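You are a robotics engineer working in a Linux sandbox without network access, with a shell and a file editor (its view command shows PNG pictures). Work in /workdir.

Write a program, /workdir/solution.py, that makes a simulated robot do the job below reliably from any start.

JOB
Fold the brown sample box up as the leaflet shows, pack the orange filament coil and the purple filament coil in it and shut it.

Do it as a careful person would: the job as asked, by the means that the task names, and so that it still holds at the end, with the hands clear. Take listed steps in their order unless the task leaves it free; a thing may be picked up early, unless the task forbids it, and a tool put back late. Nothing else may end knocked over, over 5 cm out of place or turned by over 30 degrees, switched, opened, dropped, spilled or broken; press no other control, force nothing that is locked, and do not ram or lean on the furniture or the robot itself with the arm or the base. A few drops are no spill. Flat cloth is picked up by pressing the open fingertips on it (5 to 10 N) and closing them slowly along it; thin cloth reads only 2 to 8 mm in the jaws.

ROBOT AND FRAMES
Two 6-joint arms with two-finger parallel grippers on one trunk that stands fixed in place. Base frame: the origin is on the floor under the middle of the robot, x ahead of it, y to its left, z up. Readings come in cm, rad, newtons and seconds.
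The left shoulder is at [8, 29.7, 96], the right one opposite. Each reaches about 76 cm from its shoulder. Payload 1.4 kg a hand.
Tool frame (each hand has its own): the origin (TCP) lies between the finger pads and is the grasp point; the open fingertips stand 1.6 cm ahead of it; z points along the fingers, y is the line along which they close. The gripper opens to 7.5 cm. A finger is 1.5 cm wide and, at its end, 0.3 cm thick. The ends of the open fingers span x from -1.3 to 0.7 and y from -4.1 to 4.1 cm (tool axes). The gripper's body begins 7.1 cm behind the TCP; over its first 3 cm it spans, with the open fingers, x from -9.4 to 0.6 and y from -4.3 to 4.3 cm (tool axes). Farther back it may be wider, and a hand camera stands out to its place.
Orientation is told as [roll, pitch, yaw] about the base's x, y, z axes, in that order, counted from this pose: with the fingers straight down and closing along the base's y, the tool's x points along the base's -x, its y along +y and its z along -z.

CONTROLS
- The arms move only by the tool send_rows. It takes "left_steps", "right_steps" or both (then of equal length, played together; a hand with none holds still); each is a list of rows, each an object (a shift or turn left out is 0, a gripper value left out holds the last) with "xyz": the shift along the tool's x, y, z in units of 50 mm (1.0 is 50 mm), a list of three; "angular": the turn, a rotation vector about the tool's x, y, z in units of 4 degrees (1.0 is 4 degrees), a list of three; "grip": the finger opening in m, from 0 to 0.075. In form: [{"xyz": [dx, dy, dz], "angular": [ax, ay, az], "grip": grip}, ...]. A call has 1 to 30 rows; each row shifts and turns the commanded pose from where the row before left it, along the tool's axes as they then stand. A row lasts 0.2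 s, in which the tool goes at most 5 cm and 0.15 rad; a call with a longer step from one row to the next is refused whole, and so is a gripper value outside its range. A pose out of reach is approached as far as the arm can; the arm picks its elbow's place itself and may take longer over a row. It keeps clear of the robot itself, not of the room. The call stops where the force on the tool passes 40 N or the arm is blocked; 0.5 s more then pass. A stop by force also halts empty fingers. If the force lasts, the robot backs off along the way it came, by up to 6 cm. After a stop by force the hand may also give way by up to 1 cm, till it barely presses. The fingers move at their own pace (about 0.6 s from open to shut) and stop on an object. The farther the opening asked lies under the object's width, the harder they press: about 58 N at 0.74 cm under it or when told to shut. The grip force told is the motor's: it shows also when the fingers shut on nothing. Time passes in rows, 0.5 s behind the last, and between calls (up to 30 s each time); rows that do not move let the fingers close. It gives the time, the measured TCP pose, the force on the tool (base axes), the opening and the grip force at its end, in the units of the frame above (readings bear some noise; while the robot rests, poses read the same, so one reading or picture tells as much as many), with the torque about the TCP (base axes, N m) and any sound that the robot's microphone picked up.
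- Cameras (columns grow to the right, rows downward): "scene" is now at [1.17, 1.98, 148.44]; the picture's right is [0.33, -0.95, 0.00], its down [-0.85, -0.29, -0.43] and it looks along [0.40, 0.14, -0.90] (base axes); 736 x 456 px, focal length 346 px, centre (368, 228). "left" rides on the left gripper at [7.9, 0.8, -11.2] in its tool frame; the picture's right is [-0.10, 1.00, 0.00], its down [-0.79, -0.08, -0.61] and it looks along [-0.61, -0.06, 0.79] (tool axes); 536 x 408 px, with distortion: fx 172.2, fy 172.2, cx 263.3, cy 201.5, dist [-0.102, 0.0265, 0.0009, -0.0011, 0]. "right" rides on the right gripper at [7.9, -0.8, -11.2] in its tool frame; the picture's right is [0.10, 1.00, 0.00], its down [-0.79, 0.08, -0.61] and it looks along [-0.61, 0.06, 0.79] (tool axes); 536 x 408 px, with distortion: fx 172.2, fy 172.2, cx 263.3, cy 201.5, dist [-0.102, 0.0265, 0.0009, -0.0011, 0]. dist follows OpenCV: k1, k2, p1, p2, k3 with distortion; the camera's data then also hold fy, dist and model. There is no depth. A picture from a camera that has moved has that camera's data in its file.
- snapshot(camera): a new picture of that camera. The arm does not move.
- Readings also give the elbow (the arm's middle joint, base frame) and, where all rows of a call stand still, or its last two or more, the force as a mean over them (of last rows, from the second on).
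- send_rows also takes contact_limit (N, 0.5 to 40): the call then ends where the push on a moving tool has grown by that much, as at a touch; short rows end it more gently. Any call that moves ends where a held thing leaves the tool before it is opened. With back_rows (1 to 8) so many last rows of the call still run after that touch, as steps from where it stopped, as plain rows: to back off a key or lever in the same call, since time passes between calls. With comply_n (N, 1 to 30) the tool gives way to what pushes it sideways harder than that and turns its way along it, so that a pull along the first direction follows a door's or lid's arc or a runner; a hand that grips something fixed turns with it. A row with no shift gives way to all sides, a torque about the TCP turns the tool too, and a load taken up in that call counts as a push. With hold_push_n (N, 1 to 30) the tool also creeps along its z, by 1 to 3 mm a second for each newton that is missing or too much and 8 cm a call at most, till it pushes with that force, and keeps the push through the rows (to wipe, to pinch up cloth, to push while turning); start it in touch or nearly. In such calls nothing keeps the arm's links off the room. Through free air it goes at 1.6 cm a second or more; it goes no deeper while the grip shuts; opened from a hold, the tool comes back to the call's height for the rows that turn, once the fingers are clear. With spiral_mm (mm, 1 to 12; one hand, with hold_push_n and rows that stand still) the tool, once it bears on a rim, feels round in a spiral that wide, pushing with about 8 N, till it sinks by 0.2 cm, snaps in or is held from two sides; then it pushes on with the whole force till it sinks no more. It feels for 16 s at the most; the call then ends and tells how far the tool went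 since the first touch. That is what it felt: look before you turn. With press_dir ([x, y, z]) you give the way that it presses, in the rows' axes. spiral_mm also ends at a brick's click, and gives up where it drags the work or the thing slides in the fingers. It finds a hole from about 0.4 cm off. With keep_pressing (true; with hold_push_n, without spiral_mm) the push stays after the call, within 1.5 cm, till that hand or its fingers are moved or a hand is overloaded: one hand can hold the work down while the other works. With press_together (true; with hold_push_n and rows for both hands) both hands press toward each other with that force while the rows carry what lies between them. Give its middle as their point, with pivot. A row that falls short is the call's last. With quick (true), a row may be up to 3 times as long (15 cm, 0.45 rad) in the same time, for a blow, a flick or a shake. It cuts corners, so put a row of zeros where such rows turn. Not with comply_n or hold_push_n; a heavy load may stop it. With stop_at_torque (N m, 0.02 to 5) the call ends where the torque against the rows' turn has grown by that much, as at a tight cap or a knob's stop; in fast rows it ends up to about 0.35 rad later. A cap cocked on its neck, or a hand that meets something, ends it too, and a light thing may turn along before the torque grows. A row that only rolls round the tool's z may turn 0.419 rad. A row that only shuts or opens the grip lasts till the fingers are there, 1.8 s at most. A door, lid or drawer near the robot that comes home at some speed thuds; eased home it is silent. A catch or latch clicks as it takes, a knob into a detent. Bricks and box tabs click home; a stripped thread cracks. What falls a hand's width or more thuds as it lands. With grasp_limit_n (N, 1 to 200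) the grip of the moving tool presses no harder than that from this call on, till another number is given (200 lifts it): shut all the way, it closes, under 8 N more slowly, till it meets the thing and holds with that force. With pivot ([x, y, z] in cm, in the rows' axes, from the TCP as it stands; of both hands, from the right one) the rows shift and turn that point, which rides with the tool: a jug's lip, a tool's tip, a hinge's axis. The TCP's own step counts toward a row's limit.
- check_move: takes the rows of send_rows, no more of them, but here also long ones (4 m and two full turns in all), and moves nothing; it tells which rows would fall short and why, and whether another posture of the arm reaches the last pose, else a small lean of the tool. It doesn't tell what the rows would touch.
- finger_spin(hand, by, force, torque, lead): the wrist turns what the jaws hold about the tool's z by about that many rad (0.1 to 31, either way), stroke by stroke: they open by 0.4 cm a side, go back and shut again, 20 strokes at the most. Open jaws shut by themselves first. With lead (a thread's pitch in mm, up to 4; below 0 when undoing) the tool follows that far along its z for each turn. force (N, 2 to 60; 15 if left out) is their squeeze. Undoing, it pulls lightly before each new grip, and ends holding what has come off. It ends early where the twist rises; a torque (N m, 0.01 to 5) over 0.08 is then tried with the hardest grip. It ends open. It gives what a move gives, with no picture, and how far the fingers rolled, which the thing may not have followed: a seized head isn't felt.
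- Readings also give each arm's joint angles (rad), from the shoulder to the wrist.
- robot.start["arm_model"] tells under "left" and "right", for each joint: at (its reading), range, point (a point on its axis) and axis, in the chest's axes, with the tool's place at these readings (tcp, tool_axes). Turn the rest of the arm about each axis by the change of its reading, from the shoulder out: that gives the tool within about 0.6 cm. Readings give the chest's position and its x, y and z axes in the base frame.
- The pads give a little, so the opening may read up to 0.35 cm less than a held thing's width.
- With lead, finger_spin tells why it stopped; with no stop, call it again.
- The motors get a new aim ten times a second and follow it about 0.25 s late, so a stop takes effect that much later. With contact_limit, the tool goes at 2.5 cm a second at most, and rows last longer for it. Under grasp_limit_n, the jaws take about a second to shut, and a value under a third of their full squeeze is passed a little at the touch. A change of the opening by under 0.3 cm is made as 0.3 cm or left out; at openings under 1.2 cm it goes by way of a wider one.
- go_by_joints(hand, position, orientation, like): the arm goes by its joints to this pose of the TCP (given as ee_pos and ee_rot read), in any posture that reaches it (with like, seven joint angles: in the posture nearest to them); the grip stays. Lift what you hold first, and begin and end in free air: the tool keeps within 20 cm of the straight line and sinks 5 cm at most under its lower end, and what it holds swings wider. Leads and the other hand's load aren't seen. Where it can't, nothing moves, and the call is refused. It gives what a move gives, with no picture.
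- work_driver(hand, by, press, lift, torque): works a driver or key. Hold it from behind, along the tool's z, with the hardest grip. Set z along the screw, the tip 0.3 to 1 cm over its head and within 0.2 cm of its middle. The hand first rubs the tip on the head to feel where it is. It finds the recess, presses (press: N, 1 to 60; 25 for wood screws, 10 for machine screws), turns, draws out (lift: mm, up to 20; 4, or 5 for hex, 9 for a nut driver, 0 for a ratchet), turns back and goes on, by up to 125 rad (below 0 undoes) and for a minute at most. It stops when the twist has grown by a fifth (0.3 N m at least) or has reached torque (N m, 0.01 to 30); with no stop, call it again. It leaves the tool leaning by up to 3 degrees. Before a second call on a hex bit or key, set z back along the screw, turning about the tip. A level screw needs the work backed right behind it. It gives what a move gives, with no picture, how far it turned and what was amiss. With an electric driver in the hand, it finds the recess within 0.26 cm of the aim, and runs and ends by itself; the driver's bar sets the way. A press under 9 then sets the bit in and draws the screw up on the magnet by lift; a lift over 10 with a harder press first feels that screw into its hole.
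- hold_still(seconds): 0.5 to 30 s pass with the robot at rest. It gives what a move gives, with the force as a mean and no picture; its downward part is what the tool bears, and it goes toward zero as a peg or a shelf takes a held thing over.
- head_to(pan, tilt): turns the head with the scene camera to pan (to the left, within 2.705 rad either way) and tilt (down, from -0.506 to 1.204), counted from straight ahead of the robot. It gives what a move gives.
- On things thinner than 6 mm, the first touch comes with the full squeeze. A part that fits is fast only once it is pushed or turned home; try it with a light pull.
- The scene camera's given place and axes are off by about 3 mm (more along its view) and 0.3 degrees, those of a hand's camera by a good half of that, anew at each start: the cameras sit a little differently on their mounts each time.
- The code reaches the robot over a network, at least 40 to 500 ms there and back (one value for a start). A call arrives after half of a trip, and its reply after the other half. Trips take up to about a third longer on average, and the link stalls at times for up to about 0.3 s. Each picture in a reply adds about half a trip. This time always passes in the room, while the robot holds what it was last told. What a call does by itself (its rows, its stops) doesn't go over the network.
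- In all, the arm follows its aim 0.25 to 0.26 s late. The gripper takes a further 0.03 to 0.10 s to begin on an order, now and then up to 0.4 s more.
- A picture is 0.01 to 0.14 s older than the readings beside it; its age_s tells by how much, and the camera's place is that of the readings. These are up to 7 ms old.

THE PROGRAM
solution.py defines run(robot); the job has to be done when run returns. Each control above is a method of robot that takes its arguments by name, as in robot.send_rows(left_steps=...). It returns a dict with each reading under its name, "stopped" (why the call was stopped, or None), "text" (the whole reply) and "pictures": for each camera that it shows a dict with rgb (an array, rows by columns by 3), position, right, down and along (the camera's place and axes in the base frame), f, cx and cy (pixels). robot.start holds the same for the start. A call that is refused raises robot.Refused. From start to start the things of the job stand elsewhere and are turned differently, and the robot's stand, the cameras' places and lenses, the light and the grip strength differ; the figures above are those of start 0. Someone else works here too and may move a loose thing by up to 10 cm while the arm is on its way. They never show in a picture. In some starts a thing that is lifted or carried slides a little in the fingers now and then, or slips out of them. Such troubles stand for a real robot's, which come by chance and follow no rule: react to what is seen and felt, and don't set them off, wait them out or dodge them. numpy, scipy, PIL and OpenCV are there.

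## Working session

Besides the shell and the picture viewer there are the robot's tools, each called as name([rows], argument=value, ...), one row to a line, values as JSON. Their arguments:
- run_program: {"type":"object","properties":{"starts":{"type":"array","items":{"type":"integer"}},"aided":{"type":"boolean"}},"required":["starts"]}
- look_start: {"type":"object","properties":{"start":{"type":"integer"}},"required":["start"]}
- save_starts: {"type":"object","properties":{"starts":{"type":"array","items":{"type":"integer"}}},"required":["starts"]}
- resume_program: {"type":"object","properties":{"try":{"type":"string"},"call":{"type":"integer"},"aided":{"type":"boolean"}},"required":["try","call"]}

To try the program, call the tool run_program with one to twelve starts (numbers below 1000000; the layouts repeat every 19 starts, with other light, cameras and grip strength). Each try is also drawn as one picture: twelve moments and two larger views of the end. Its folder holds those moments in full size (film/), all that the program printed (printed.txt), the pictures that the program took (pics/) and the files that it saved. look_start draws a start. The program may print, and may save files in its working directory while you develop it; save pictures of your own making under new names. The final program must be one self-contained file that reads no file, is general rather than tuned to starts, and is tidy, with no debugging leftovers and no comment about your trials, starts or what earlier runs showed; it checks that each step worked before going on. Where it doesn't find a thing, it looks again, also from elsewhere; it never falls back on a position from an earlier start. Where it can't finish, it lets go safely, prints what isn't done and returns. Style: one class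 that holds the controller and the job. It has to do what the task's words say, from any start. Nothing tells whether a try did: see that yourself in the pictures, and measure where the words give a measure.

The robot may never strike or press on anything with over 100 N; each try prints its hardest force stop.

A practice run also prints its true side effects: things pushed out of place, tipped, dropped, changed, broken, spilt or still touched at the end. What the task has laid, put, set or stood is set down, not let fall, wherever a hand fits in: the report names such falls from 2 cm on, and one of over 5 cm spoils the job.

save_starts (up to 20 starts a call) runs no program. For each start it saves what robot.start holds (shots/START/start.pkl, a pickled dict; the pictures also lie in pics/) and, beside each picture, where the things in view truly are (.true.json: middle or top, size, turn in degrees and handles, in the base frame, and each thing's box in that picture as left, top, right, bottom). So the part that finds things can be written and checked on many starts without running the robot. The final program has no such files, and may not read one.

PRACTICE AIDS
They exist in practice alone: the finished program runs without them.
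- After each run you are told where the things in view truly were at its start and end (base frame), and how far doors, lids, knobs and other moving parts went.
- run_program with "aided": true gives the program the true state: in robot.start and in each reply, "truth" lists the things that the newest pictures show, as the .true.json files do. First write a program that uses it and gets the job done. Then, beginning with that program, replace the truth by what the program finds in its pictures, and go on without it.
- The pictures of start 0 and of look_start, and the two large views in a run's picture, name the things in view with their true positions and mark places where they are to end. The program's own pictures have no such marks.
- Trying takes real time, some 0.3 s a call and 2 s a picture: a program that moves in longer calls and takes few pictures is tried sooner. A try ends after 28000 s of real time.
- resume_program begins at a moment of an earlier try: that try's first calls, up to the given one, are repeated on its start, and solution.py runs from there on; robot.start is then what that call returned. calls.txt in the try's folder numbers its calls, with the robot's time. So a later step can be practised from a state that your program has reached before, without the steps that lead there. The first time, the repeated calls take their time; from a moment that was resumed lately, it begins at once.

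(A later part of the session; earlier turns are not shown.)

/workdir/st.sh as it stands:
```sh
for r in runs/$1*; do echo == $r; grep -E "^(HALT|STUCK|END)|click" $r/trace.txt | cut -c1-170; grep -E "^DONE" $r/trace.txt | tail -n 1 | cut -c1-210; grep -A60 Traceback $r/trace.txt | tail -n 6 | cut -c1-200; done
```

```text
truly, parts that move: brown sample box left side turns from 90 (shut) to 0 (open) degrees: -0 at the start, -0 to 143 on the way, 90.1 at the end; brown sample box left front ear turns from 90 (shut) to 0 (open) degrees: -0 at the start, -17.8 to 150.4 on the way, 89.6 at the end; brown sample box front wall turns from 90 (shut) to 0 (open) degrees: -0 at the start, -3.6 to 90.6 on the way, 89.5 at the end; brown sample box left back ear turns from 90 (shut) to 0 (open) degrees: 0 at the start, -17.8 to 172 on the way, 94.8 at the end; brown sample box back wall turns from 90 (shut) to 0 (open) degrees: -0 at the start, -1.3 to 90.2 on the way, 31.3 at the end; brown sample box wall top turns from 90 (shut) to 0 (open) degrees: -0 at the start, -0.5 to 92.9 on the way, 89.6 at the end; brown sample box right side turns from 90 (shut) to 0 (open) degrees: -0 at the start, -0 to 141.4 on the way, 90 at the end; brown sample box inner wall turns from 90 (shut) to 0 (open) degrees: -0 at the start, -0 to 132.2 on the way, 89.7 at the end
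Not done: packing the coils, shutting the box (the orange coil is not in the box).

start 3: the program ran to its end; ended at 967 s after 425 calls; force stops 2, the hardest at 40 N; side effects: none; picture: runs/067_start3/film.png
truly, at the start (base frame, cm): brown sample box middle [31.2, 1.0, 74.1], turned 3.0 degrees; orange filament coil middle [29.8, -21.8, 75.0], turned -67.0 degrees; brown sample box inside top [31.2, 1.2, 74.3], turned 3.0 degrees; purple filament coil middle [60.8, -15.3, 74.8], turned 58.0 degrees; brown sample box left side middle [20.6, 0.4, 74.1], turned to -0.0 degrees (shut 90.0, open 0.0); brown sample box inner wall middle [32.2, -16.5, 74.1], turned to 0.0 degrees (shut 90.0, open 0.0); brown sample box back wall middle [30.5, 12.1, 74.1], turned to 0.0 degrees (shut 90.0, open 0.0); brown sample box left back ear middle [20.0, 11.1, 74.1], turned to 0.0 degrees (shut 90.0, open 0.0); brown sample box wall top middle [32.0, -13.3, 74.1], turned to -0.0 degrees (shut 90.0, open 0.0); brown sample box front wall middle [31.8, -10.0, 74.1], turned to -0.0 degrees (shut 90.0, open 0.0); brown sample box right side middle [41.7, 1.7, 74.1], turned to -0.0 degrees (shut 90.0, open 0.0); brown sample box left front ear middle [21.3, -10.3, 74.1], turned to -0.0 degrees (shut 90.0, open 0.0); brown sample box right back ear middle [41.1, 12.4, 74.1], turned to 0.0 degrees (shut 90.0, open 0.0); brown sample box right front ear middle [42.3, -9.1, 74.2], turned to -0.0 degrees (shut 90.0, open 0.0); brown sample box lid middle [29.9, 22.6, 74.1], turned to 0.0 degrees (shut 90.0, open 0.0); brown sample box left lid wing middle [20.4, 22.4, 74.1], turned to 0.0 degrees (shut 90.0, open 0.0)
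truly, at the end (base frame, cm): brown sample box middle [38.5, 5.4, 74.1], turned 1.0 degrees; orange filament coil middle [38.3, 5.8, 75.1], turned -75.0 degrees; brown sample box inside top [38.5, 5.5, 74.3], turned 1.0 degrees; purple filament coil middle [38.3, 5.8, 76.8], turned 45.0 degrees; third computer middle [16.5, 76.0, 82.6], turned 150.0 degrees; brown sample box left back ear middle [33.6, 12.7, 77.1], turned to 97.6 degrees (shut 90.0, open 0.0); brown sample box back wall middle [38.3, 13.6, 77.1], turned to 88.8 degrees (shut 90.0, open 0.0); brown sample box right back ear middle [43.1, 12.9, 77.1], turned to 97.6 degrees (shut 90.0, open 0.0); brown sample box wall top middle [38.6, -2.5, 80.0], turned to 85.9 degrees (shut 90.0, open 0.0); brown sample box front wall middle [38.6, -2.8, 77.1], turned to 89.5 degrees (shut 90.0, open 0.0); brown sample box inner wall middle [38.6, -2.1, 77.1], turned to 93.4 degrees (shut 90.0, open 0.0); brown sample box left lid wing middle [31.3, 5.6, 77.4], turned to 91.1 degrees (shut 90.0, open 0.0); brown sample box lid flap middle [38.6, -1.7, 76.9], turned to 86.4 degrees (shut 90.0, open 0.0); brown sample box lid middle [38.4, 6.0, 79.6], turned to 93.6 degrees (shut 90.0, open 0.0); brown sample box left side middle [30.8, 5.2, 77.1], turned to 89.9 degrees (shut 90.0, open 0.0); leaflet middle [65.8, 27.7, 87.3], turned -79.0 degrees
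truly, parts that move: brown sample box left side turns from 90 (shut) to 0 (open) degrees: -0 at the start, -0 to 143.9 on the way, 89.9 at the end; brown sample box inner wall turns from 90 (shut) to 0 (open) degrees: 0 at the start, 0 to 126.6 on the way, 93.4 at the end; brown sample box back wall turns from 90 (shut) to 0 (open) degrees: 0 at the start, -1.3 to 90.8 on the way, 88.8 at the end; brown sample box left back ear turns from 90 (shut) to 0 (open) degrees: 0 at the start, -20.2 to 172 on the way, 97.6 at the end; brown sample box wall top turns from 90 (shut) to 0 (open) degrees: -0 at the start, -0.6 to 89.4 on the way, 85.9 at the end; brown sample box front wall turns from 90 (shut) to 0 (open) degrees: -0 at the start, -2.7 to 90.5 on the way, 89.5 at the end; brown sample box right side turns from 90 (shut) to 0 (open) degrees: -0 at the start, -0 to 141.5 on the way, 89.9 at the end; brown sample box left front ear turns from 90 (shut) to 0 (open) degrees: -0 at the start, -20.3 to 150 on the way, 89.6 at the end
Not done: shutting the box (the lid does not stay shut).

start 5: the program ran to its end; ended at 758 s after 352 calls; force stops 1, the hardest at 40 N; side effects: none; picture: runs/067_start5/film.png
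truly, at the start (base frame, cm): brown sample box middle [43.0, 7.9, 74.1], turned -25.0 degrees; orange filament coil middle [40.3, -22.4, 74.8], turned 124.0 degrees; brown sample box inside top [43.1, 8.0, 74.3], turned -25.0 degrees; purple filament coil middle [61.5, -19.5, 74.8], turned -11.0 degrees; brown sample box left lid wing middle [43.9, 31.8, 74.1], turned to 0.0 degrees (shut 90.0, open 0.0); third computer middle [26.5, 76.0, 82.6], turned 150.0 degrees; brown sample box lid flap middle [56.6, 36.5, 74.1], turned to 0.0 degrees (shut 90.0, open 0.0); brown sample box left back ear middle [38.1, 22.1, 74.1], turned to 0.0 degrees (shut 90.0, open 0.0); brown sample box lid middle [52.3, 27.4, 74.1], turned to 0.0 degrees (shut 90.0, open 0.0); brown sample box back wall middle [47.8, 17.9, 74.1], turned to -0.0 degrees (shut 90.0, open 0.0); brown sample box right lid wing middle [61.0, 23.7, 74.1], turned to 0.0 degrees (shut 90.0, open 0.0); brown sample box left side middle [33.5, 12.4, 74.1], turned to -0.0 degrees (shut 90.0, open 0.0)
truly, at the end (base frame, cm): brown sample box middle [38.2, 6.3, 74.1], turned 1.0 degrees; orange filament coil middle [37.9, 6.3, 75.1], turned 107.0 degrees; brown sample box inside top [38.1, 6.5, 74.3], turned 1.0 degrees; purple filament coil middle [37.6, 7.0, 76.8], turned -17.0 degrees; third computer middle [26.5, 76.0, 82.6], turned 150.0 degrees; brown sample box left back ear middle [33.3, 13.6, 77.0], turned to 98.7 degrees (shut 90.0, open 0.0); brown sample box back wall middle [38.0, 14.5, 77.1], turned to 88.9 degrees (shut 90.0, open 0.0); brown sample box right back ear middle [42.7, 13.9, 77.0], turned to 95.8 degrees (shut 90.0, open 0.0); brown sample box wall top middle [38.3, -1.5,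 80.0], turned to 87.5 degrees (shut 90.0, open 0.0); brown sample box front wall middle [38.3, -1.9, 77.1], turned to 89.5 degrees (shut 90.0, open 0.0); brown sample box left lid wing middle [31.0, 6.5, 77.4], turned to 91.2 degrees (shut 90.0, open 0.0); brown sample box lid middle [38.1, 6.9, 79.7], turned to 93.2 degrees (shut 90.0, open 0.0); brown sample box inner wall middle [38.3, -1.1, 77.1], turned to 91.7 degrees (shut 90.0, open 0.0); brown sample box left side middle [30.5, 6.2, 77.1], turned to 90.2 degrees (shut 90.0, open 0.0); brown sample box lid flap middle [38.3, -0.7, 76.9], turned to 86.7 degrees (shut 90.0, open 0.0)
truly, parts that move: brown sample box left lid wing turns from 90 (shut) to 0 (open) degrees: 0 at the start, 0 to 161.8 on the way, 91.2 at the end; brown sample box lid flap turns from 90 (shut) to 0 (open) degrees: 0 at the start, 0 to 126.2 on the way, 86.7 at the end; brown sample box left back ear turns from 90 (shut) to 0 (open) degrees: 0 at the start, -17.2 to 172 on the way, 98.7 at the end; brown sample box lid turns from 90 (shut) to 0 (open) degrees: 0 at the start, -7.3 to 93.2 on the way, 93.2 at the end; brown sample box back wall turns from 90 (shut) to 0 (open) degrees: -0 at the start, -1.3 to 90.7 on the way, 88.9 at the end; brown sample box right lid wing turns from 90 (shut) to 0 (open) degrees: 0 at the start, 0 to 164.6 on the way, 91.9 at the end; brown sample box left side turns from 90 (shut) to 0 (open) degrees: -0 at the start, -0 to 142.8 on the way, 90.2 at the end; brown sample box inner wall turns from 90 (shut) to 0 (open) degrees: -0 at the start, -0 to 128.8 on the way, 91.7 at the end

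start 8: the program ran to its end; ended at 1053 s after 439 calls; force stops 2, the hardest at 40 N; side effects: none; picture: runs/067_start8/film.png
truly, at the start (base frame, cm): brown sample box middle [47.2, 20.3, 74.2], turned -7.0 degrees; orange filament coil middle [40.7, -16.0, 74.8], turned -113.0 degrees; brown sample box inside top [47.3, 20.5, 74.3], turned -7.0 degrees; purple filament coil middle [64.6, -21.6, 74.8], turned 150.0 degrees; third computer middle [26.5, 76.0, 82.6], turned 150.0 degrees; brown sample box left lid wing middle [40.7, 43.3, 74.2], turned to -0.0 degrees (shut 90.0, open 0.0); brown sample box lid flap middle [51.3, 51.8, 74.1], turned to -0.0 degrees (shut 90.0, open 0.0); brown sample box lid middle [50.0, 41.8, 74.2], turned to 0.0 degrees (shut 90.0, open 0.0); brown sample box left back ear middle [38.2, 32.4, 74.2], turned to -0.0 degrees (shut 90.0, open 0.0); brown sample box back wall middle [48.7, 31.3, 74.2], turned to -0.1 degrees (shut 90.0, open 0.0); brown sample box right lid wing middle [59.4, 40.9, 74.2], turned to -0.0 degrees (shut 90.0, open 0.0); brown sample box left side middle [36.8, 21.7, 74.2], turned to -0.0 degrees (shut 90.0, open 0.0); brown sample box right back ear middle [59.1, 29.7, 74.2], turned to -0.0 degrees (shut 90.0, open 0.0)
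truly, at the end (base frame, cm): brown sample box middle [38.3, 4.9, 74.1], turned 4.0 degrees; orange filament coil middle [37.7, 4.9, 75.1], turned -131.0 degrees; brown sample box inside top [38.3, 5.1, 74.3], turned 4.0 degrees; purple filament coil middle [38.1, 5.0, 76.8], turned 145.0 degrees; third computer middle [26.5, 76.0, 82.6], turned 150.0 degrees; brown sample box left back ear middle [33.1, 12.1, 77.1], turned to 96.3 degrees (shut 90.0, open 0.0); brown sample box back wall middle [37.7, 13.1, 77.1], turned to 88.6 degrees (shut 90.0, open 0.0); brown sample box right back ear middle [42.5, 12.6, 77.0], turned to 97.6 degrees (shut 90.0, open 0.0); brown sample box wall top middle [38.8, -2.9, 80.0], turned to 87.7 degrees (shut 90.0, open 0.0); brown sample box front wall middle [38.8, -3.2, 77.1], turned to 89.5 degrees (shut 90.0, open 0.0); brown sample box inner wall middle [38.7, -2.5, 77.1], turned to 91.6 degrees (shut 90.0, open 0.0); brown sample box lid flap middle [38.7, -2.1, 76.9], turned to 86.3 degrees (shut 90.0, open 0.0); brown sample box lid middle [38.2, 5.6, 79.6], turned to 93.6 degrees (shut 90.0, open 0.0); brown sample box left lid wing middle [31.0, 4.8, 77.4], turned to 89.3 degrees (shut 90.0, open 0.0)
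truly, parts that move: brown sample box left lid wing turns from 90 (shut) to 0 (open) degrees: -0 at the start, -0 to 157.1 on the way, 89.3 at the end; brown sample box lid flap turns from 90 (shut) to 0 (open) degrees: -0 at the start, -0 to 127 on the way, 86.3 at the end; brown sample box lid turns from 90 (shut) to 0 (open) degrees: 0 at the start, -1.3 to 93.8 on the way, 93.6 at the end; brown sample box left back ear turns from 90 (shut) to 0 (open) degrees: -0 at the start, -17 to 172 on the way, 96.3 at the end; brown sample box back wall turns from 90 (shut) to 0 (open) degrees: -0.1 at the start, -1.3 to 90.7 on the way, 88.6 at the end; brown sample box right lid wing turns from 90 (shut) to 0 (open) degrees: -0 at the start, -0 to 164.2 on the way, 92.7 at the end; brown sample box left side turns from 90 (shut) to 0 (open) degrees: -0 at the start, -0 to 142.6 on the way, 89.9 at the end; brown sample box right back ear turns from 90 (shut) to 0 (open) degrees: -0 at the start, -9.2 to 172 on the way, 97.6 at the end
Not done: shutting the box (the lid does not stay shut).

start 15: the program ran to its end; ended at 913 s after 372 calls; force stops 1, the hardest at 40 N; side effects: none; picture: runs/067_start15/film.png
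truly, at the start (base frame, cm): brown sample box middle [54.2, 13.9, 74.1], turned 19.0 degrees; orange filament coil middle [42.6, -17.0, 74.8], turned 22.0 degrees; brown sample box inside top [54.1, 14.1, 74.3], turned 19.0 degrees; purple filament coil middle [60.1, -14.9, 74.8], turned 67.0 degrees; brown sample box left back ear middle [40.8, 20.8, 74.1], turned to 0.0 degrees (shut 90.0, open 0.0); brown sample box left side middle [44.2, 10.6, 74.1], turned to -0.0 degrees (shut 90.0, open 0.0); brown sample box left lid wing middle [38.2, 31.8, 74.1], turned to 0.0 degrees (shut 90.0, open 0.0); brown sample box back wall middle [50.7, 24.4, 74.1], turned to -0.0 degrees (shut 90.0, open 0.0); brown sample box lid middle [47.3, 34.4, 74.1], turned to 0.0 degrees (shut 90.0, open 0.0); brown sample box left front ear middle [47.6, 0.4, 74.1], turned to -0.0 degrees (shut 90.0, open 0.0); brown sample box lid flap middle [44.1, 44.0, 74.1], turned to 0.0 degrees (shut 90.0, open 0.0); brown sample box front wall middle [57.7, 3.4, 74.1], turned to -0.0 degrees (shut 90.0, open 0.0); brown sample box right back ear middle [60.8, 27.5, 74.1], turned to 0.0 degrees (shut 90.0, open 0.0); brown sample box right lid wing middle [56.2, 37.8, 74.1], turned to 0.0 degrees (shut 90.0, open 0.0); brown sample box right side middle [64.2, 17.3, 74.1], turned to -0.0 degrees (shut 90.0, open 0.0); brown sample box wall top middle [58.7, 0.4, 74.1], turned to -0.0 degrees (shut 90.0, open 0.0)
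truly, at the end (base frame, cm): brown sample box middle [40.8, 6.2, 74.1], turned 0.0 degrees; orange filament coil middle [40.6, 6.4, 75.1], turned -2.0 degrees; brown sample box inside top [40.8, 6.3, 74.3], turned 0.0 degrees; purple filament coil middle [40.8, 6.6, 76.8], turned 47.0 degrees; third computer middle [31.5, 81.0, 82.6], turned 150.0 degrees; brown sample box left back ear middle [36.1, 13.8, 77.1], turned to 95.1 degrees (shut 90.0, open 0.0); brown sample box back wall middle [40.8, 14.4, 77.1], turned to 88.5 degrees (shut 90.0, open 0.0); brown sample box right back ear middle [45.6, 13.7, 77.1], turned to 95.1 degrees (shut 90.0, open 0.0); brown sample box wall top middle [40.7, -1.7, 80.0], turned to 86.9 degrees (shut 90.0, open 0.0); brown sample box left lid wing middle [33.6, 6.6, 77.4], turned to 91.3 degrees (shut 90.0, open 0.0); brown sample box front wall middle [40.7, -2.0, 77.1], turned to 89.5 degrees (shut 90.0, open 0.0); brown sample box left side middle [33.1, 6.2, 77.1], turned to 89.9 degrees (shut 90.0, open 0.0); brown sample box lid middle [40.8, 6.8, 79.7], turned to 93.6 degrees (shut 90.0, open 0.0); brown sample box inner wall middle [40.7, -1.3, 77.1], turned to 92.4 degrees (shut 90.0, open 0.0)
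truly, parts that move: brown sample box left back ear turns from 90 (shut) to 0 (open) degrees: 0 at the start, -15.9 to 172 on the way, 95.1 at the end; brown sample box left side turns from 90 (shut) to 0 (open) degrees: -0 at the start, -0 to 142.3 on the way, 89.9 at the end; brown sample box left lid wing turns from 90 (shut) to 0 (open) degrees: 0 at the start, 0 to 161.3 on the way, 91.3 at the end; brown sample box back wall turns from 90 (shut) to 0 (open) degrees: -0 at the start, -1.2 to 90.6 on the way, 88.5 at the end; brown sample box lid turns from 90 (shut) to 0 (open) degrees: 0 at the start, -1.3 to 93.6 on the way, 93.6 at the end; brown sample box left front ear turns from 90 (shut) to 0 (open) degrees: -0 at the start, -16 to 150.5 on the way, 89.6 at the end; brown sample box lid flap turns from 90 (shut) to 0 (open) degrees: 0 at the start, 0 to 125.5 on the way, 86.3 at the end; brown sample box front wall turns from 90 (shut) to 0 (open) degrees: -0 at the start, -3.9 to 90.5 on the way, 89.5 at the end

start 18: the program ran to its end; ended at 814 s after 392 calls; force stops 3, the hardest at 40 N; side effects: none; picture: runs/067_start18/film.png
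truly, at the start (base frame, cm): brown sample box middle [40.6, 9.7, 74.1], turned 4.0 degrees; orange filament coil middle [24.6, -18.2, 74.8], turned -127.0 degrees; brown sample box inside top [40.6, 9.9, 74.3], turned 4.0 degrees; purple filament coil middle [56.6, -15.0, 74.8], turned 155.0 degrees; brown sample box back wall middle [39.8, 20.8, 74.1], turned to -0.0 degrees (shut 90.0, open 0.0); brown sample box left back ear middle [29.3, 19.6, 74.1], turned to 0.0 degrees (shut 90.0, open 0.0); brown sample box left side middle [30.1, 8.9, 74.1], turned to -0.0 degrees (shut 90.0, open 0.0); brown sample box lid middle [38.9, 31.3, 74.1], turned to 0.0 degrees (shut 90.0, open 0.0); brown sample box left lid wing middle [29.5, 30.9, 74.1], turned to 0.0 degrees (shut 90.0, open 0.0); brown sample box right back ear middle [50.3, 21.3, 74.1], turned to 0.0 degrees (shut 90.0, open 0.0); brown sample box right side middle [51.2, 10.5, 74.1], turned to -0.0 degrees (shut 90.0, open 0.0); brown sample box front wall middle [41.5, -1.3, 74.1], turned to -0.0 degrees (shut 90.0, open 0.0); brown sample box left front ear middle [31.0, -1.8, 74.1], turned to -0.0 degrees (shut 90.0, open 0.0); brown sample box right lid wing middle [48.3, 32.4, 74.1], turned to 0.0 degrees (shut 90.0, open 0.0); brown sample box wall top middle [41.7, -4.5, 74.1], turned to -0.0 degrees (shut 90.0, open 0.0); brown sample box right front ear middle [52.0, -0.2, 74.1], turned to -0.0 degrees (shut 90.0, open 0.0)
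truly, at the end (base frame, cm): brown sample box middle [37.8, 6.7, 74.1], turned 0.0 degrees; orange filament coil middle [26.0, -20.4, 74.8], turned -125.0 degrees; brown sample box inside top [37.8, 6.9, 74.3], turned 0.0 degrees; purple filament coil middle [56.6, -15.0, 74.8], turned 155.0 degrees; brown sample box lid flap middle [37.6, 32.6, 87.5], turned to 67.7 degrees (shut 90.0, open 0.0); brown sample box left lid wing middle [30.4, 25.5, 83.2], turned to 88.8 degrees (shut 90.0, open 0.0); brown sample box lid middle [37.7, 26.4, 81.1], turned to -0.2 degrees (shut 90.0, open 0.0); brown sample box right lid wing middle [44.8, 25.6, 83.2], turned to 90.8 degrees (shut 90.0, open 0.0); brown sample box back wall middle [37.7, 17.4, 75.7], turned to 31.3 degrees (shut 90.0, open 0.0); brown sample box left back ear middle [33.0, 14.0, 77.0], turned to 100.7 degrees (shut 90.0, open 0.0); leaflet middle [61.8, 34.1, 87.3], turned -86.0 degrees; brown sample box right back ear middle [42.5, 14.4, 77.1], turned to 94.6 degrees (shut 90.0, open 0.0); third computer middle [11.5, 81.0, 82.6], turned 150.0 degrees; brown sample box left side middle [30.2, 6.7, 77.1], turned to 90.3 degrees (shut 90.0, open 0.0); brown sample box wall top middle [37.9, -1.1, 80.0], turned to 87.4 degrees (shut 90.0, open 0.0); brown sample box front wall middle [37.9, -1.4, 77.1], turned to 89.5 degrees (shut 90.0, open 0.0)
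truly, parts that move: brown sample box back wall turns from 90 (shut) to 0 (open) degrees: -0 at the start, -1.7 to 90.6 on the way, 31.3 at the end; brown sample box left back ear turns from 90 (shut) to 0 (open) degrees: 0 at the start, -21.3 to 172 on the way, 100.7 at the end; brown sample box left side turns from 90 (shut) to 0 (open) degrees: -0 at the start, -0 to 144.3 on the way, 90.3 at the end; brown sample box lid turns from 90 (shut) to 0 (open) degrees: 0 at the start, -1.3 to 12.4 on the way, -0.2 at the end; brown sample box left lid wing turns from 90 (shut) to 0 (open) degrees: 0 at the start, 0 to 158.7 on the way, 88.8 at the end; brown sample box right back ear turns from 90 (shut) to 0 (open) degrees: 0 at the start, -11.7 to 172.1 on the way, 94.6 at the end; brown sample box right side turns from 90 (shut) to 0 (open) degrees: -0 at the start, -0 to 140.5 on the way, 89.4 at the end; brown sample box front wall turns from 90 (shut) to 0 (open) degrees: -0 at the start, -0.3 to 90.7 on the way, 89.5 at the end
Not done: packing the coils, shutting the box (the orange coil is not in the box).

start 7: the program ran to its end; ended at 880 s after 389 calls; force stops 1, the hardest at 40 N; side effects: none; picture: runs/067_start7/film.png
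truly, at the start (base frame, cm): brown sample box middle [38.2, 7.5, 74.1], turned 36.0 degrees; orange filament coil middle [26.4, -18.3, 74.8], turned 144.0 degrees; brown sample box inside top [38.1, 7.6, 74.3], turned 36.0 degrees; purple filament coil middle [54.0, -19.8, 74.8], turned 66.0 degrees; brown sample box left back ear middle [23.3, 10.0, 74.1], turned to 0.0 degrees (shut 90.0, open 0.0); brown sample box left side middle [29.6, 1.3, 74.1], turned to -0.0 degrees (shut 90.0, open 0.0); brown sample box back wall middle [31.7, 16.5, 74.1], turned to -0.0 degrees (shut 90.0, open 0.0); brown sample box left front ear middle [36.0, -7.4, 74.1], turned to -0.0 degrees (shut 90.0, open 0.0); brown sample box left lid wing middle [17.7, 19.7, 74.1], turned to 0.0 degrees (shut 90.0, open 0.0); brown sample box inner wall middle [48.5, -6.7, 74.1], turned to -0.0 degrees (shut 90.0, open 0.0); brown sample box lid middle [25.5, 25.0, 74.1], turned to -0.0 degrees (shut 90.0, open 0.0); brown sample box front wall middle [44.7, -1.5, 74.1], turned to -0.0 degrees (shut 90.0, open 0.0); brown sample box wall top middle [46.6, -4.1, 74.1], turned to -0.0 degrees (shut 90.0, open 0.0); brown sample box right back ear middle [40.4, 22.4, 74.1], turned to 0.0 degrees (shut 90.0, open 0.0); brown sample box right side middle [46.8, 13.7, 74.1], turned to -0.0 degrees (shut 90.0, open 0.0); brown sample box right lid wing middle [33.0, 30.8, 74.1], turned to 0.0 degrees (shut 90.0, open 0.0)
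truly, at the end (base frame, cm): brown sample box middle [37.8, 6.5, 74.1], turned 0.0 degrees; orange filament coil middle [26.7, -19.3, 74.8], turned 150.0 degrees; brown sample box inside top [37.8, 6.7, 74.3], turned 0.0 degrees; purple filament coil middle [54.0, -19.8, 74.8], turned 66.0 degrees; brown sample box lid flap middle [37.6, 32.3, 87.7], turned to 66.5 degrees (shut 90.0, open 0.0); brown sample box left lid wing middle [30.4, 25.2, 83.3], turned to 87.8 degrees (shut 90.0, open 0.0); brown sample box lid middle [37.7, 26.1, 81.3], turned to -0.2 degrees (shut 90.0, open 0.0); brown sample box right lid wing middle [44.5, 25.3, 83.3], turned to 100.0 degrees (shut 90.0, open 0.0); third computer middle [16.5, 76.0, 82.6], turned 150.0 degrees; brown sample box back wall middle [37.8, 17.2, 75.7], turned to 31.9 degrees (shut 90.0, open 0.0); brown sample box left back ear middle [33.0, 13.8, 77.1], turned to 100.8 degrees (shut 90.0, open 0.0); brown sample box right back ear middle [42.5, 14.1, 77.1], turned to 95.5 degrees (shut 90.0, open 0.0); brown sample box wall top middle [37.9, -1.3, 80.0], turned to 88.1 degrees (shut 90.0, open 0.0); leaflet middle [64.8, 28.8, 87.3], turned -88.0 degrees; brown sample box left side middle [30.2, 6.5, 77.1], turned to 90.0 degrees (shut 90.0, open 0.0); brown sample box front wall middle [37.9, -1.6, 77.1], turned to 89.5 degrees (shut 90.0, open 0.0)
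truly, parts that move: brown sample box left back ear turns from 90 (shut) to 0 (open) degrees: 0 at the start, -16.7 to 172 on the way, 100.8 at the end; brown sample box left side turns from 90 (shut) to 0 (open) degrees: -0 at the start, -0 to 142.5 on the way, 90 at the end; brown sample box back wall turns from 90 (shut) to 0 (open) degrees: -0 at the start, -1.3 to 90.6 on the way, 31.9 at the end; brown sample box left front ear turns from 90 (shut) to 0 (open) degrees: -0 at the start, -16.7 to 150.7 on the way, 89.6 at the end; brown sample box left lid wing turns from 90 (shut) to 0 (open) degrees: 0 at the start, 0 to 154.8 on the way, 87.8 at the end; brown sample box inner wall turns from 90 (shut) to 0 (open) degrees: -0 at the start, -0 to 125.5 on the way, 91.2 at the end; brown sample box lid turns from 90 (shut) to 0 (open) degrees: -0 at the start, -0.9 to 12 on the way, -0.2 at the end; brown sample box front wall turns from 90 (shut) to 0 (open) degrees: -0 at the start, -1.4 to 90.5 on the way, 89.5 at the end
Not done: packing the coils, shutting the box (the orange coil is not in the box).

start 17: the program ran to its end; ended at 837 s after 370 calls; force stops 3, the hardest at 40 N; side effects: none; picture: runs/067_start17/film.png
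truly, at the start (base frame, cm): brown sample box middle [46.0, 9.5, 74.1], turned 3.0 degrees; orange filament coil middle [40.9, -21.3, 74.8], turned -96.0 degrees; brown sample box inside top [46.0, 9.7, 74.3], turned 3.0 degrees; purple filament coil middle [67.4, -19.3, 74.8], turned 56.0 degrees; brown sample box left side middle [35.5, 8.9, 74.1], turned to -0.0 degrees (shut 90.0, open 0.0); brown sample box left back ear middle [34.9, 19.6, 74.1], turned to 0.0 degrees (shut 90.0, open 0.0); brown sample box left front ear middle [36.1, -1.8, 74.1], turned to -0.0 degrees (shut 90.0, open 0.0); brown sample box back wall middle [45.4, 20.6, 74.1], turned to -0.0 degrees (shut 90.0, open 0.0); brown sample box front wall middle [46.7, -1.5, 74.1], turned to -0.0 degrees (shut 90.0, open 0.0); brown sample box left lid wing middle [35.3, 30.9, 74.1], turned to 0.0 degrees (shut 90.0, open 0.0); brown sample box wall top middle [46.9, -4.8, 74.1], turned to -0.0 degrees (shut 90.0, open 0.0); brown sample box inner wall middle [47.1, -8.0, 74.1], turned to -0.0 degrees (shut 90.0, open 0.0); brown sample box lid middle [44.8, 31.1, 74.1], turned to 0.0 degrees (shut 90.0, open 0.0); brown sample box right side middle [56.6, 10.1, 74.1], turned to -0.0 degrees (shut 90.0, open 0.0); brown sample box right back ear middle [55.9, 20.9, 74.1], turned to 0.0 degrees (shut 90.0, open 0.0); brown sample box right front ear middle [57.2, -0.6, 74.1], turned to -0.0 degrees (shut 90.0, open 0.0)
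truly, at the end (base frame, cm): brown sample box middle [37.7, 6.2, 74.1], turned 0.0 degrees; orange filament coil middle [37.5, 6.3, 75.1], turned -108.0 degrees; brown sample box inside top [37.7, 6.4, 74.3], turned 0.0 degrees; purple filament coil middle [37.9, 6.8, 76.8], turned 46.0 degrees; third computer middle [26.5, 76.0, 82.6], turned 150.0 degrees; brown sample box left back ear middle [33.1, 13.8, 77.0], turned to 94.5 degrees (shut 90.0, open 0.0); brown sample box back wall middle [37.8, 14.5, 77.1], turned to 88.4 degrees (shut 90.0, open 0.0); brown sample box right back ear middle [42.5, 13.8, 77.0], turned to 94.6 degrees (shut 90.0, open 0.0); brown sample box wall top middle [37.7, -1.6, 80.0], turned to 85.6 degrees (shut 90.0, open 0.0); brown sample box left lid wing middle [30.6, 6.7, 77.4], turned to 90.1 degrees (shut 90.0, open 0.0); brown sample box front wall middle [37.7, -2.0, 77.1], turned to 89.5 degrees (shut 90.0, open 0.0); brown sample box lid middle [37.7, 6.9, 79.7], turned to 93.8 degrees (shut 90.0, open 0.0); brown sample box left side middle [30.1, 6.3, 77.1], turned to 90.1 degrees (shut 90.0, open 0.0); brown sample box inner wall middle [37.7, -1.2, 77.1], turned to 93.7 degrees (shut 90.0, open 0.0); brown sample box lid flap middle [37.7, -0.8, 76.9], turned to 86.2 degrees (shut 90.0, open 0.0)
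truly, parts that move: brown sample box left side turns from 90 (shut) to 0 (open) degrees: -0 at the start, -0 to 144.3 on the way, 90.1 at the end; brown sample box left back ear turns from 90 (shut) to 0 (open) degrees: 0 at the start, -21.3 to 172.1 on the way, 94.5 at the end; brown sample box left front ear turns from 90 (shut) to 0 (open) degrees: -0 at the start, -21.3 to 150.3 on the way, 89.6 at the end; brown sample box back wall turns from 90 (shut) to 0 (open) degrees: -0 at the start, -1.5 to 90.7 on the way, 88.4 at the end; brown sample box front wall turns from 90 (shut) to 0 (open) degrees: -0 at the start, -2.7 to 90.5 on the way, 89.5 at the end; brown sample box left lid wing turns from 90 (shut) to 0 (open) degrees: 0 at the start, 0 to 160.2 on the way, 90.1 at the end; brown sample box wall top turns from 90 (shut) to 0 (open) degrees: -0 at the start, -0.7 to 89.3 on the way, 85.6 at the end; brown sample box inner wall turns from 90 (shut) to 0 (open) degrees: -0 at the start, -0 to 131.6 on the way, 93.7 at the end
```

```bash
cd /workdir && sh st.sh 067; grep -c leant runs/067*/trace.txt | grep -v ':0'
```

```text
== runs/067_start1
   TEXT heard: click, click
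HALT 339 pack_coil take_coil take_coil check_grasp : the jaws do not hold what they should
HALT 350 pack_coil take_coil take_coil check_grasp : the jaws do not hold what they should
HALT 361 pack_coil take_coil take_coil check_grasp : the jaws do not hold what they should
HALT 373 pack_coil take_coil take_coil check_grasp : the jaws do not hold what they should
HALT 384 pack_coil take_coil take_coil check_grasp : the jaws do not hold what they should
HALT 395 pack_coil take_coil take_coil check_grasp : the jaws do not hold what they should
HALT 407 pack_coil take_coil take_coil check_grasp : the jaws do not hold what they should
STUCK 409 the orange coil is not in the box
END 410 838.4
DONE 327 t=712 the back wall does not come up | front=90 top=90 inner=90 back=31 flap=67 Sn=90 Wn=89 EnF=90 EnB=95? Sf=90 Wf=91 EfF=90 EfB=101? | box(37.8,6.7,0.7)
== runs/067_start15
   TEXT heard: click, click
END 372 912.9
DONE 369 t=904 the lid does not stay shut | front=90 top=87 inner=92 back=88 lid=94 flap=86 Sn=90 Wn=91 EnF=90? EnB=95 Sf=90 Wf=92 EfF=90? EfB=95 | box(40.8,6.2,-0.4)
== runs/067_start17
   TEXT heard: click, click
END 370 837.1
DONE 367 t=829 the lid does not stay shut | front=90 top=86 inner=94 back=88 lid=94 flap=86 Sn=90 Wn=90 EnF=90? EnB=94 Sf=90 Wf=91 EfF=90? EfB=95 | box(37.7,6.2,-0.4)
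== runs/067_start18
   TEXT heard: click, click
HALT 310 pack_coil take_coil take_coil check_grasp : the jaws do not hold what they should
HALT 321 pack_coil take_coil take_coil check_grasp : the jaws do not hold what they should
HALT 334 pack_coil take_coil take_coil check_grasp : the jaws do not hold what they should
HALT 348 pack_coil take_coil take_coil check_grasp : the jaws do not hold what they should
HALT 362 pack_coil take_coil take_coil check_grasp : the jaws do not hold what they should
HALT 376 pack_coil take_coil take_coil check_grasp : the jaws do not hold what they should
HALT 388 pack_coil take_coil take_coil : stopped in row 3 (right hand): the force on the tool passed its limit 
STUCK 391 the orange coil is not in the box
END 392 814.4
DONE 298 t=673 the back wall does not come up | front=90 top=87 inner=92 back=31 flap=68 Sn=90 Wn=89 EnF=90 EnB=101? Sf=89? Wf=91 EfF=90 EfB=95? | box(37.8,6.7,0.2)
== runs/067_start3
   TEXT heard: click, click
HALT 390 close_lid lower_lid look : the box is not where it was
STUCK 422 the lid does not stay shut
END 425 966.6
DONE 332 t=788 the purple coil is not in the bo | front=90 top=87 inner=92 back=30 flap=68 Sn=90 Wn=91 EnF=90? EnB=101 Sf=90 Wf=92 EfF=90? EfB=101 | box(37.8,6.3,0.9)
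== runs/067_start4
   TEXT heard: click, click
END 369 812.8
DONE 366 t=805 the lid does not stay shut | front=90 top=86 inner=94 back=89 lid=93 flap=87 Sn=90 Wn=90 EnF=90? EnB=97 Sf=90 Wf=92 EfF=90? EfB=98 | box(38.6,5.3,0)
== runs/067_start5
   TEXT heard: click, click
END 352 757.8
DONE 349 t=751 the lid does not stay shut | front=90 top=88 inner=92 back=89 lid=93 flap=87 Sn=90 Wn=91 EnF=90? EnB=99 Sf=90 Wf=92 EfF=90? EfB=96 | box(38.2,6.3,1.1)
== runs/067_start6
   TEXT heard: click, click
END 390 801.6
DONE 387 t=794 the lid does not stay shut | front=90 top=87 inner=92 back=88 lid=94 flap=86 Sn=91 Wn=91 EnF=90? EnB=96 Sf=90 Wf=90 EfF=90? EfB=94 | box(38.6,4.9,0)
== runs/067_start7
   TEXT heard: click, click
HALT 314 pack_coil take_coil take_coil check_grasp : the jaws do not hold what they should
HALT 326 pack_coil take_coil take_coil check_grasp : the jaws do not hold what they should
HALT 337 pack_coil take_coil take_coil check_grasp : the jaws do not hold what they should
HALT 348 pack_coil take_coil take_coil check_grasp : the jaws do not hold what they should
HALT 362 pack_coil take_coil take_coil check_grasp : the jaws do not hold what they should
HALT 374 pack_coil take_coil take_coil check_grasp : the jaws do not hold what they should
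HALT 386 pack_coil take_coil take_coil check_grasp : the jaws do not hold what they should
STUCK 388 the orange coil is not in the box
END 389 879.5
DONE 301 t=727 the back wall does not come up | front=90 top=88 inner=91 back=32 flap=66 Sn=90 Wn=88 EnF=90 EnB=101? Sf=90 Wf=100 EfF=90 EfB=96? | box(37.8,6.5,0.4)
== runs/067_start8
   TEXT heard: click, click
HALT 382 close_lid tuck_flap look : the box is not where it was
HALT 434 close_lid tuck_flap look : the box is not where it was
STUCK 438 the lid does not stay shut
END 439 1052.6
DONE 334 t=839 the purple coil is not in the bo | front=90 top=89 inner=90 back=31 flap=67 Sn=90 Wn=89 EnF=90? EnB=101 Sf=91 Wf=93 EfF=90? EfB=99 | box(38.0,6.3,1.4)
```

```bash
cd /workdir && python3 tr.py 067_start1 328 352 ; python3 tr.py 067_start18 299 312; python3 tr.py 067_start7 302 316
```

```text
#328 R(1.0,-25.0,15.6) d(-0.3,0,-0.3) F(0,2,-3) g0.0
#329 R(-10.9,-46.4,20.0) d(-0.3,0.3,0.1) F(4,-2,2) g0.0
#330 coil orange (28.8,-25.9) true ([28.7, -25.7, 74.8], 0)
#330 coil purple (45.9,-22.3) true ([45.7, -22.1, 74.8], 0)
#331 R(-8.4,-36.8,9.0) d(-0.2,0,-0.2) F(0,-1,2) g5.5
TEXT right hand OOR: row 5 (row 5: the arm would meet the robot's body; short by 0.9 cm and 0.0 rad)
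TEXT right hand OOR: row 1 (row 1: the arm would meet the robot's body; short by 0.9 cm and 0.0 rad)
#334 R(-8.7,-37.2,0.3) d(0,0.1,1.8) F(1,1,3) g5.5
#335 R(-8.7,-37.2,0.3) d(-0.1,0.1,1.7) F(1,0,1) g0.0
#335 coil orange (28.5,-26.2) true ([28.7, -25.7, 74.8], 0)
#336 R(-8.7,-37.2,15.5) d(-0.1,0,2.0) F(1,0,-2) g0.0
#338 R(-11.0,-46.5,20.0) d(-0.6,0.2,-0.1) F(-2,3,-4) g0.0
#339 coil orange (28.8,-25.9) true ([28.7, -25.7, 74.8], 0)
HALT 339 pack_coil take_coil take_coil check_grasp : the jaws do not hold what they should
#340 L(-10.9,39.4,20.0) d(0.1,0.1,0) F(3,1,2) g0.0 R(-11.0,-46.5,20.0) d(-0.6,0.2,0) F(-2,2,-3) g0.0
#341 see s 0.76 err(0.1,-0.1,-0.1) top:84/90 flap:72/67
#341 see s 0.74 err(0.0,0.1,-0.4) top:84/90 flap:72/67
#341 see s 0.75 err(0.2,-0.2,0.2) top:84/90 flap:72/67
#341 see s 0.43 err(14.2,2.1,19.5) top:84/90 flap:72/67
#342 R(-8.7,-36.9,9.0) d(-0.2,-0.1,-0.3) F(1,-1,1) g5.5
TEXT right hand OOR: row 5 (row 5: the arm would meet the robot's body; short by 0.9 cm and 0.0 rad)
TEXT right hand OOR: row 1 (row 1: the arm would meet the robot's body; short by 0.9 cm and 0.0 rad)
#345 R(-9.0,-37.2,0.3) d(0.1,-0.1,1.6) F(2,1,3) g5.5
#346 R(-9.0,-37.2,0.3) d(0.2,0,1.6) F(-1,1,3) g0.0
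#346 coil orange (28.5,-26.2) true ([28.8, -26.4, 74.8], 0)
#347 R(-9.0,-37.2,15.5) d(0.2,-0.1,1.8) F(0,2,-3) g0.0
#349 R(-11.3,-46.5,20.0) d(-0.5,0.4,-0.2) F(0,0,-3) g0.0
#350 coil orange (28.8,-26.5) true ([28.7, -26.4, 74.8], 0)
HALT 350 pack_coil take_coil take_coil check_grasp : the jaws do not hold what they should
#351 L(-10.5,39.5,20.0) d(0.1,0.2,-0.1) F(2,1,0) g0.0 R(-11.3,-46.5,20.0) d(-0.6,0.4,-0.1) F(1,2,-3) g0.0
#352 see s 0.77 err(0.1,-0.1,-0.1) top:84/90 flap:72/67
#352 see s 0.78 err(0.2,-0.1,0.2) top:84/90 inner:95/90 flap:72/67
#352 see s 0.77 err(0.0,0.1,-0.4) top:84/90 flap:72/67
#352 see s 0.42 err(14.1,2.1,19.4) top:84/90 flap:72/67
#299 R(1.0,-25.0,15.6) d(0.1,0,-0.1) F(1,1,-3) g0.0
#300 R(-10.6,-46.6,20.0) d(-0.3,0.4,0.1) F(4,-1,2) g0.0
#301 coil orange (24.6,-18.4) true ([24.6, -18.2, 74.8], 0)
#301 coil purple (56.7,-15.1) true ([56.6, -15.0, 74.8], 0)
#302 R(-10.8,-28.9,9.0) d(0,-0.1,-0.2) F(0,-2,2) g5.5
TEXT right hand OOR: row 5 (row 5: the arm would meet the robot's body; short by 0.9 cm and 0.0 rad)
TEXT right hand OOR: row 1 (row 1: the arm would meet the robot's body; short by 1.0 cm and 0.0 rad)
#305 R(-11.0,-28.9,0.3) d(-0.1,0,1.9) F(2,0,3) g5.5
#306 R(-11.0,-28.9,0.3) d(-0.2,-0.1,1.8) F(-1,-1,2) g0.0
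#306 coil orange (24.3,-18.4) true ([24.6, -18.2, 74.8], 0)
#307 R(-11.0,-28.9,15.5) d(0.3,-0.1,2.2) F(1,-2,-2) g0.0
#309 R(-10.7,-46.7,20.0) d(-0.5,0.2,-0.4) F(-2,3,-3) g0.0
#310 coil orange (24.6,-18.4) true ([24.6, -18.2, 74.8], 0)
HALT 310 pack_coil take_coil take_coil check_grasp : the jaws do not hold what they should
#311 L(-10.9,39.2,20.0) d(0.1,0.3,0.1) F(3,2,2) g0.0 R(-10.7,-46.7,20.0) d(-0.6,0.2,-0.4) F(-3,3,-3) g0.0
#312 see s 0.75 err(0.1,0.1,0.3)
#312 see s 0.74 err(-0.1,0.1,0.1)
#312 see s 0.75 err(0.2,0.1,0.8)
#312 see s 0.78 err(0.0,0.3,-0.1)
#302 R(1.0,-25.0,15.6) d(-0.2,0,0) F(1,2,-1) g0.0
#303 R(-10.7,-46.2,20.0) d(-0.5,0.1,0.1) F(3,-1,2) g0.0
#304 coil orange (26.1,-18.7) true ([26.4, -18.3, 74.8], 0)
#304 coil purple (53.7,-20.2) true ([54.0, -19.8, 74.8], 0)
#305 R(-9.4,-28.9,9.0) d(-0.1,-0.1,-0.4) F(0,-1,2) g5.5
TEXT right hand OOR: row 4 (row 4: the arm would meet the robot's body; short by 0.4 cm and 0.0 rad)
TEXT right hand OOR: row 1 (row 1: the arm would meet the robot's body; short by 0.9 cm and 0.0 rad)
TEXT right hand OOR: row 1 (row 1: the arm would meet the robot's body; short by 0.9 cm and 0.0 rad)
#309 R(-9.7,-28.9,0.3) d(0,0,1.9) F(1,-1,3) g5.5
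#310 R(-9.7,-28.9,0.3) d(-0.2,-0.1,1.7) F(0,0,2) g0.0
#310 coil orange (25.8,-18.7) true ([26.4, -18.3, 74.8], 0)
#311 R(-9.7,-28.9,15.5) d(0.1,0,2.3) F(0,0,-2) g0.0
#313 R(-10.8,-46.3,20.0) d(-0.4,0.1,-0.4) F(-4,4,-3) g0.0
#314 coil orange (26.1,-18.7) true ([26.4, -18.3, 74.8], 0)
HALT 314 pack_coil take_coil take_coil check_grasp : the jaws do not hold what they should
#315 L(-10.7,39.6,20.0) d(0.1,0,0) F(4,2,2) g0.0 R(-10.8,-46.2,20.0) d(-0.4,0.2,-0.3) F(-1,2,-2) g0.0
#316 see s 0.81 err(-0.1,-0.1,0.2) flap:71/66
#316 see s 0.81 err(-0.2,0.0,-0.1) flap:71/66
#316 see s 0.79 err(0.0,-0.1,0.6) flap:71/66
#316 see s 0.35 err(-3.9,2.1,-15.3) flap:71/66
```

```bash
cd /workdir && python3 tr.py 067_start3 333 425 | grep -v '^#[0-9]* [LR](' ; python3 tr.py 067_start8 335 440 | grep -v '^#[0-9]* [LR]('
```

```text
#334 see r 0.65 err(0.0,0.5,-0.1)
#344 see r 0.59 err(0.0,0.2,0.4)
#352 see r 0.56 err(-0.3,0.3,0.0) lid:79/85
#360 see r 0.48 err(0.1,0.1,0.4) lid:75/93
#362 see r 0.41 err(0.0,0.1,0.3) lid:75/93
#372 see r 0.51 err(-0.1,-0.1,0.1) lid:71/93 flap:92/87
#380 see r 0.65 err(-0.1,0.0,0.0) lid:87/93 flap:95/87
#388 see r 0.49 err(0.1,0.1,0.5) lid:76/94
#390 see r 0.38 err(0.1,0.1,0.5) lid:76/94
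#390 see r 0.38 err(0.1,0.1,0.5) lid:76/94
HALT 390 close_lid lower_lid look : the box is not where it was
#394 see s 0.51 err(0.0,0.2,-0.4) back:54/89 lid:36/94 flap:66/86
#394 see s 0.35 err(20.8,51.4,-14.5) back:50/89 lid:35/94 flap:70/86
#394 see s 0.36 err(6.7,40.3,-8.5) back:50/89 lid:35/94 flap:70/86
#394 see s 0.48 err(0.0,0.3,2.8) back:71/89 lid:36/94 flap:71/86
#396 see r 0.45 err(0.0,0.2,-0.7) back:54/89 lid:35/94 flap:66/86
#406 see r 0.52 err(0.1,0.1,-0.3) lid:69/94 flap:69/86
#414 see r 0.65 err(-0.1,0.0,-0.1) lid:87/94 flap:95/86
#422 see r 0.48 err(0.2,0.2,0.3) lid:76/94
STUCK 422 the lid does not stay shut
END 425 966.6
#336 see r 0.62 err(-0.3,0.1,-0.5) top:84/89 flap:72/67
#346 see r 0.69 err(-0.3,0.0,-0.1)
#354 see r 0.57 err(-1.1,-0.2,-0.9)
#362 see r 0.43 err(-1.2,-0.3,-2.0) lid:74/94
#364 see r 0.44 err(-1.4,-0.2,-2.0) lid:74/94
#374 see r 0.48 err(-1.5,-0.5,-2.6) lid:46/93 flap:92/87
#382 see r 0.40 err(-1.3,-0.5,-3.2) lid:80/94 flap:95/86
#382 see r 0.38 err(-1.3,-0.5,-3.2) lid:80/94 flap:95/86
HALT 382 close_lid tuck_flap look : the box is not where it was
#386 see s 0.50 err(-0.3,0.1,0.3) back:56/89 lid:58/94 flap:70/86
#386 see s 0.38 err(8.0,52.6,-12.4) back:50/89 lid:35/94 flap:70/86
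#386 see s 0.39 err(-0.4,1.3,14.6) back:50/89 lid:35/94 flap:70/86
#386 see s 0.31 err(8.0,54.1,-24.4) back:50/89 lid:35/94 flap:70/86
#388 see r 0.47 err(-0.3,0.1,0.6) back:54/89 lid:61/94 flap:79/86
#398 see r 0.44 err(-1.2,-0.6,-2.1) lid:47/94 EnB:101/96
#406 see r 0.45 err(-0.9,-0.4,-3.7) lid:86/94 flap:95/86 EnB:101/96
#414 see r 0.41 err(-1.2,-0.2,-4.2) lid:77/94
#416 see r 0.37 err(-1.2,-0.2,-4.2) lid:77/94
#416 see r 0.46 err(-1.6,-0.7,-7.5) lid:76/94
#426 see r 0.42 err(-1.6,-0.7,-6.1) lid:39/94
#434 see r 0.38 err(-1.6,-0.5,-6.6) lid:80/94 flap:95/86 EnB:101/96
#434 see r 0.32 err(-1.6,-0.5,-6.6) lid:80/94 flap:95/86 EnB:101/96
HALT 434 close_lid tuck_flap look : the box is not where it was
#438 see s 0.40 err(-0.5,0.1,2.3) back:50/89 lid:35/94 flap:70/86 EnB:101/96
#438 see s 0.42 err(-0.4,0.1,-2.8) back:63/89 lid:50/94 flap:70/86 EnB:101/96
#438 see s 0.33 err(11.2,53.2,-9.7) back:50/89 lid:35/94 flap:70/86 EnB:101/96
#438 see s 0.32 err(7.6,52.9,-15.7) back:50/89 lid:35/94 flap:70/86 EnB:101/96
STUCK 438 the lid does not stay shut
END 439 1052.6
```

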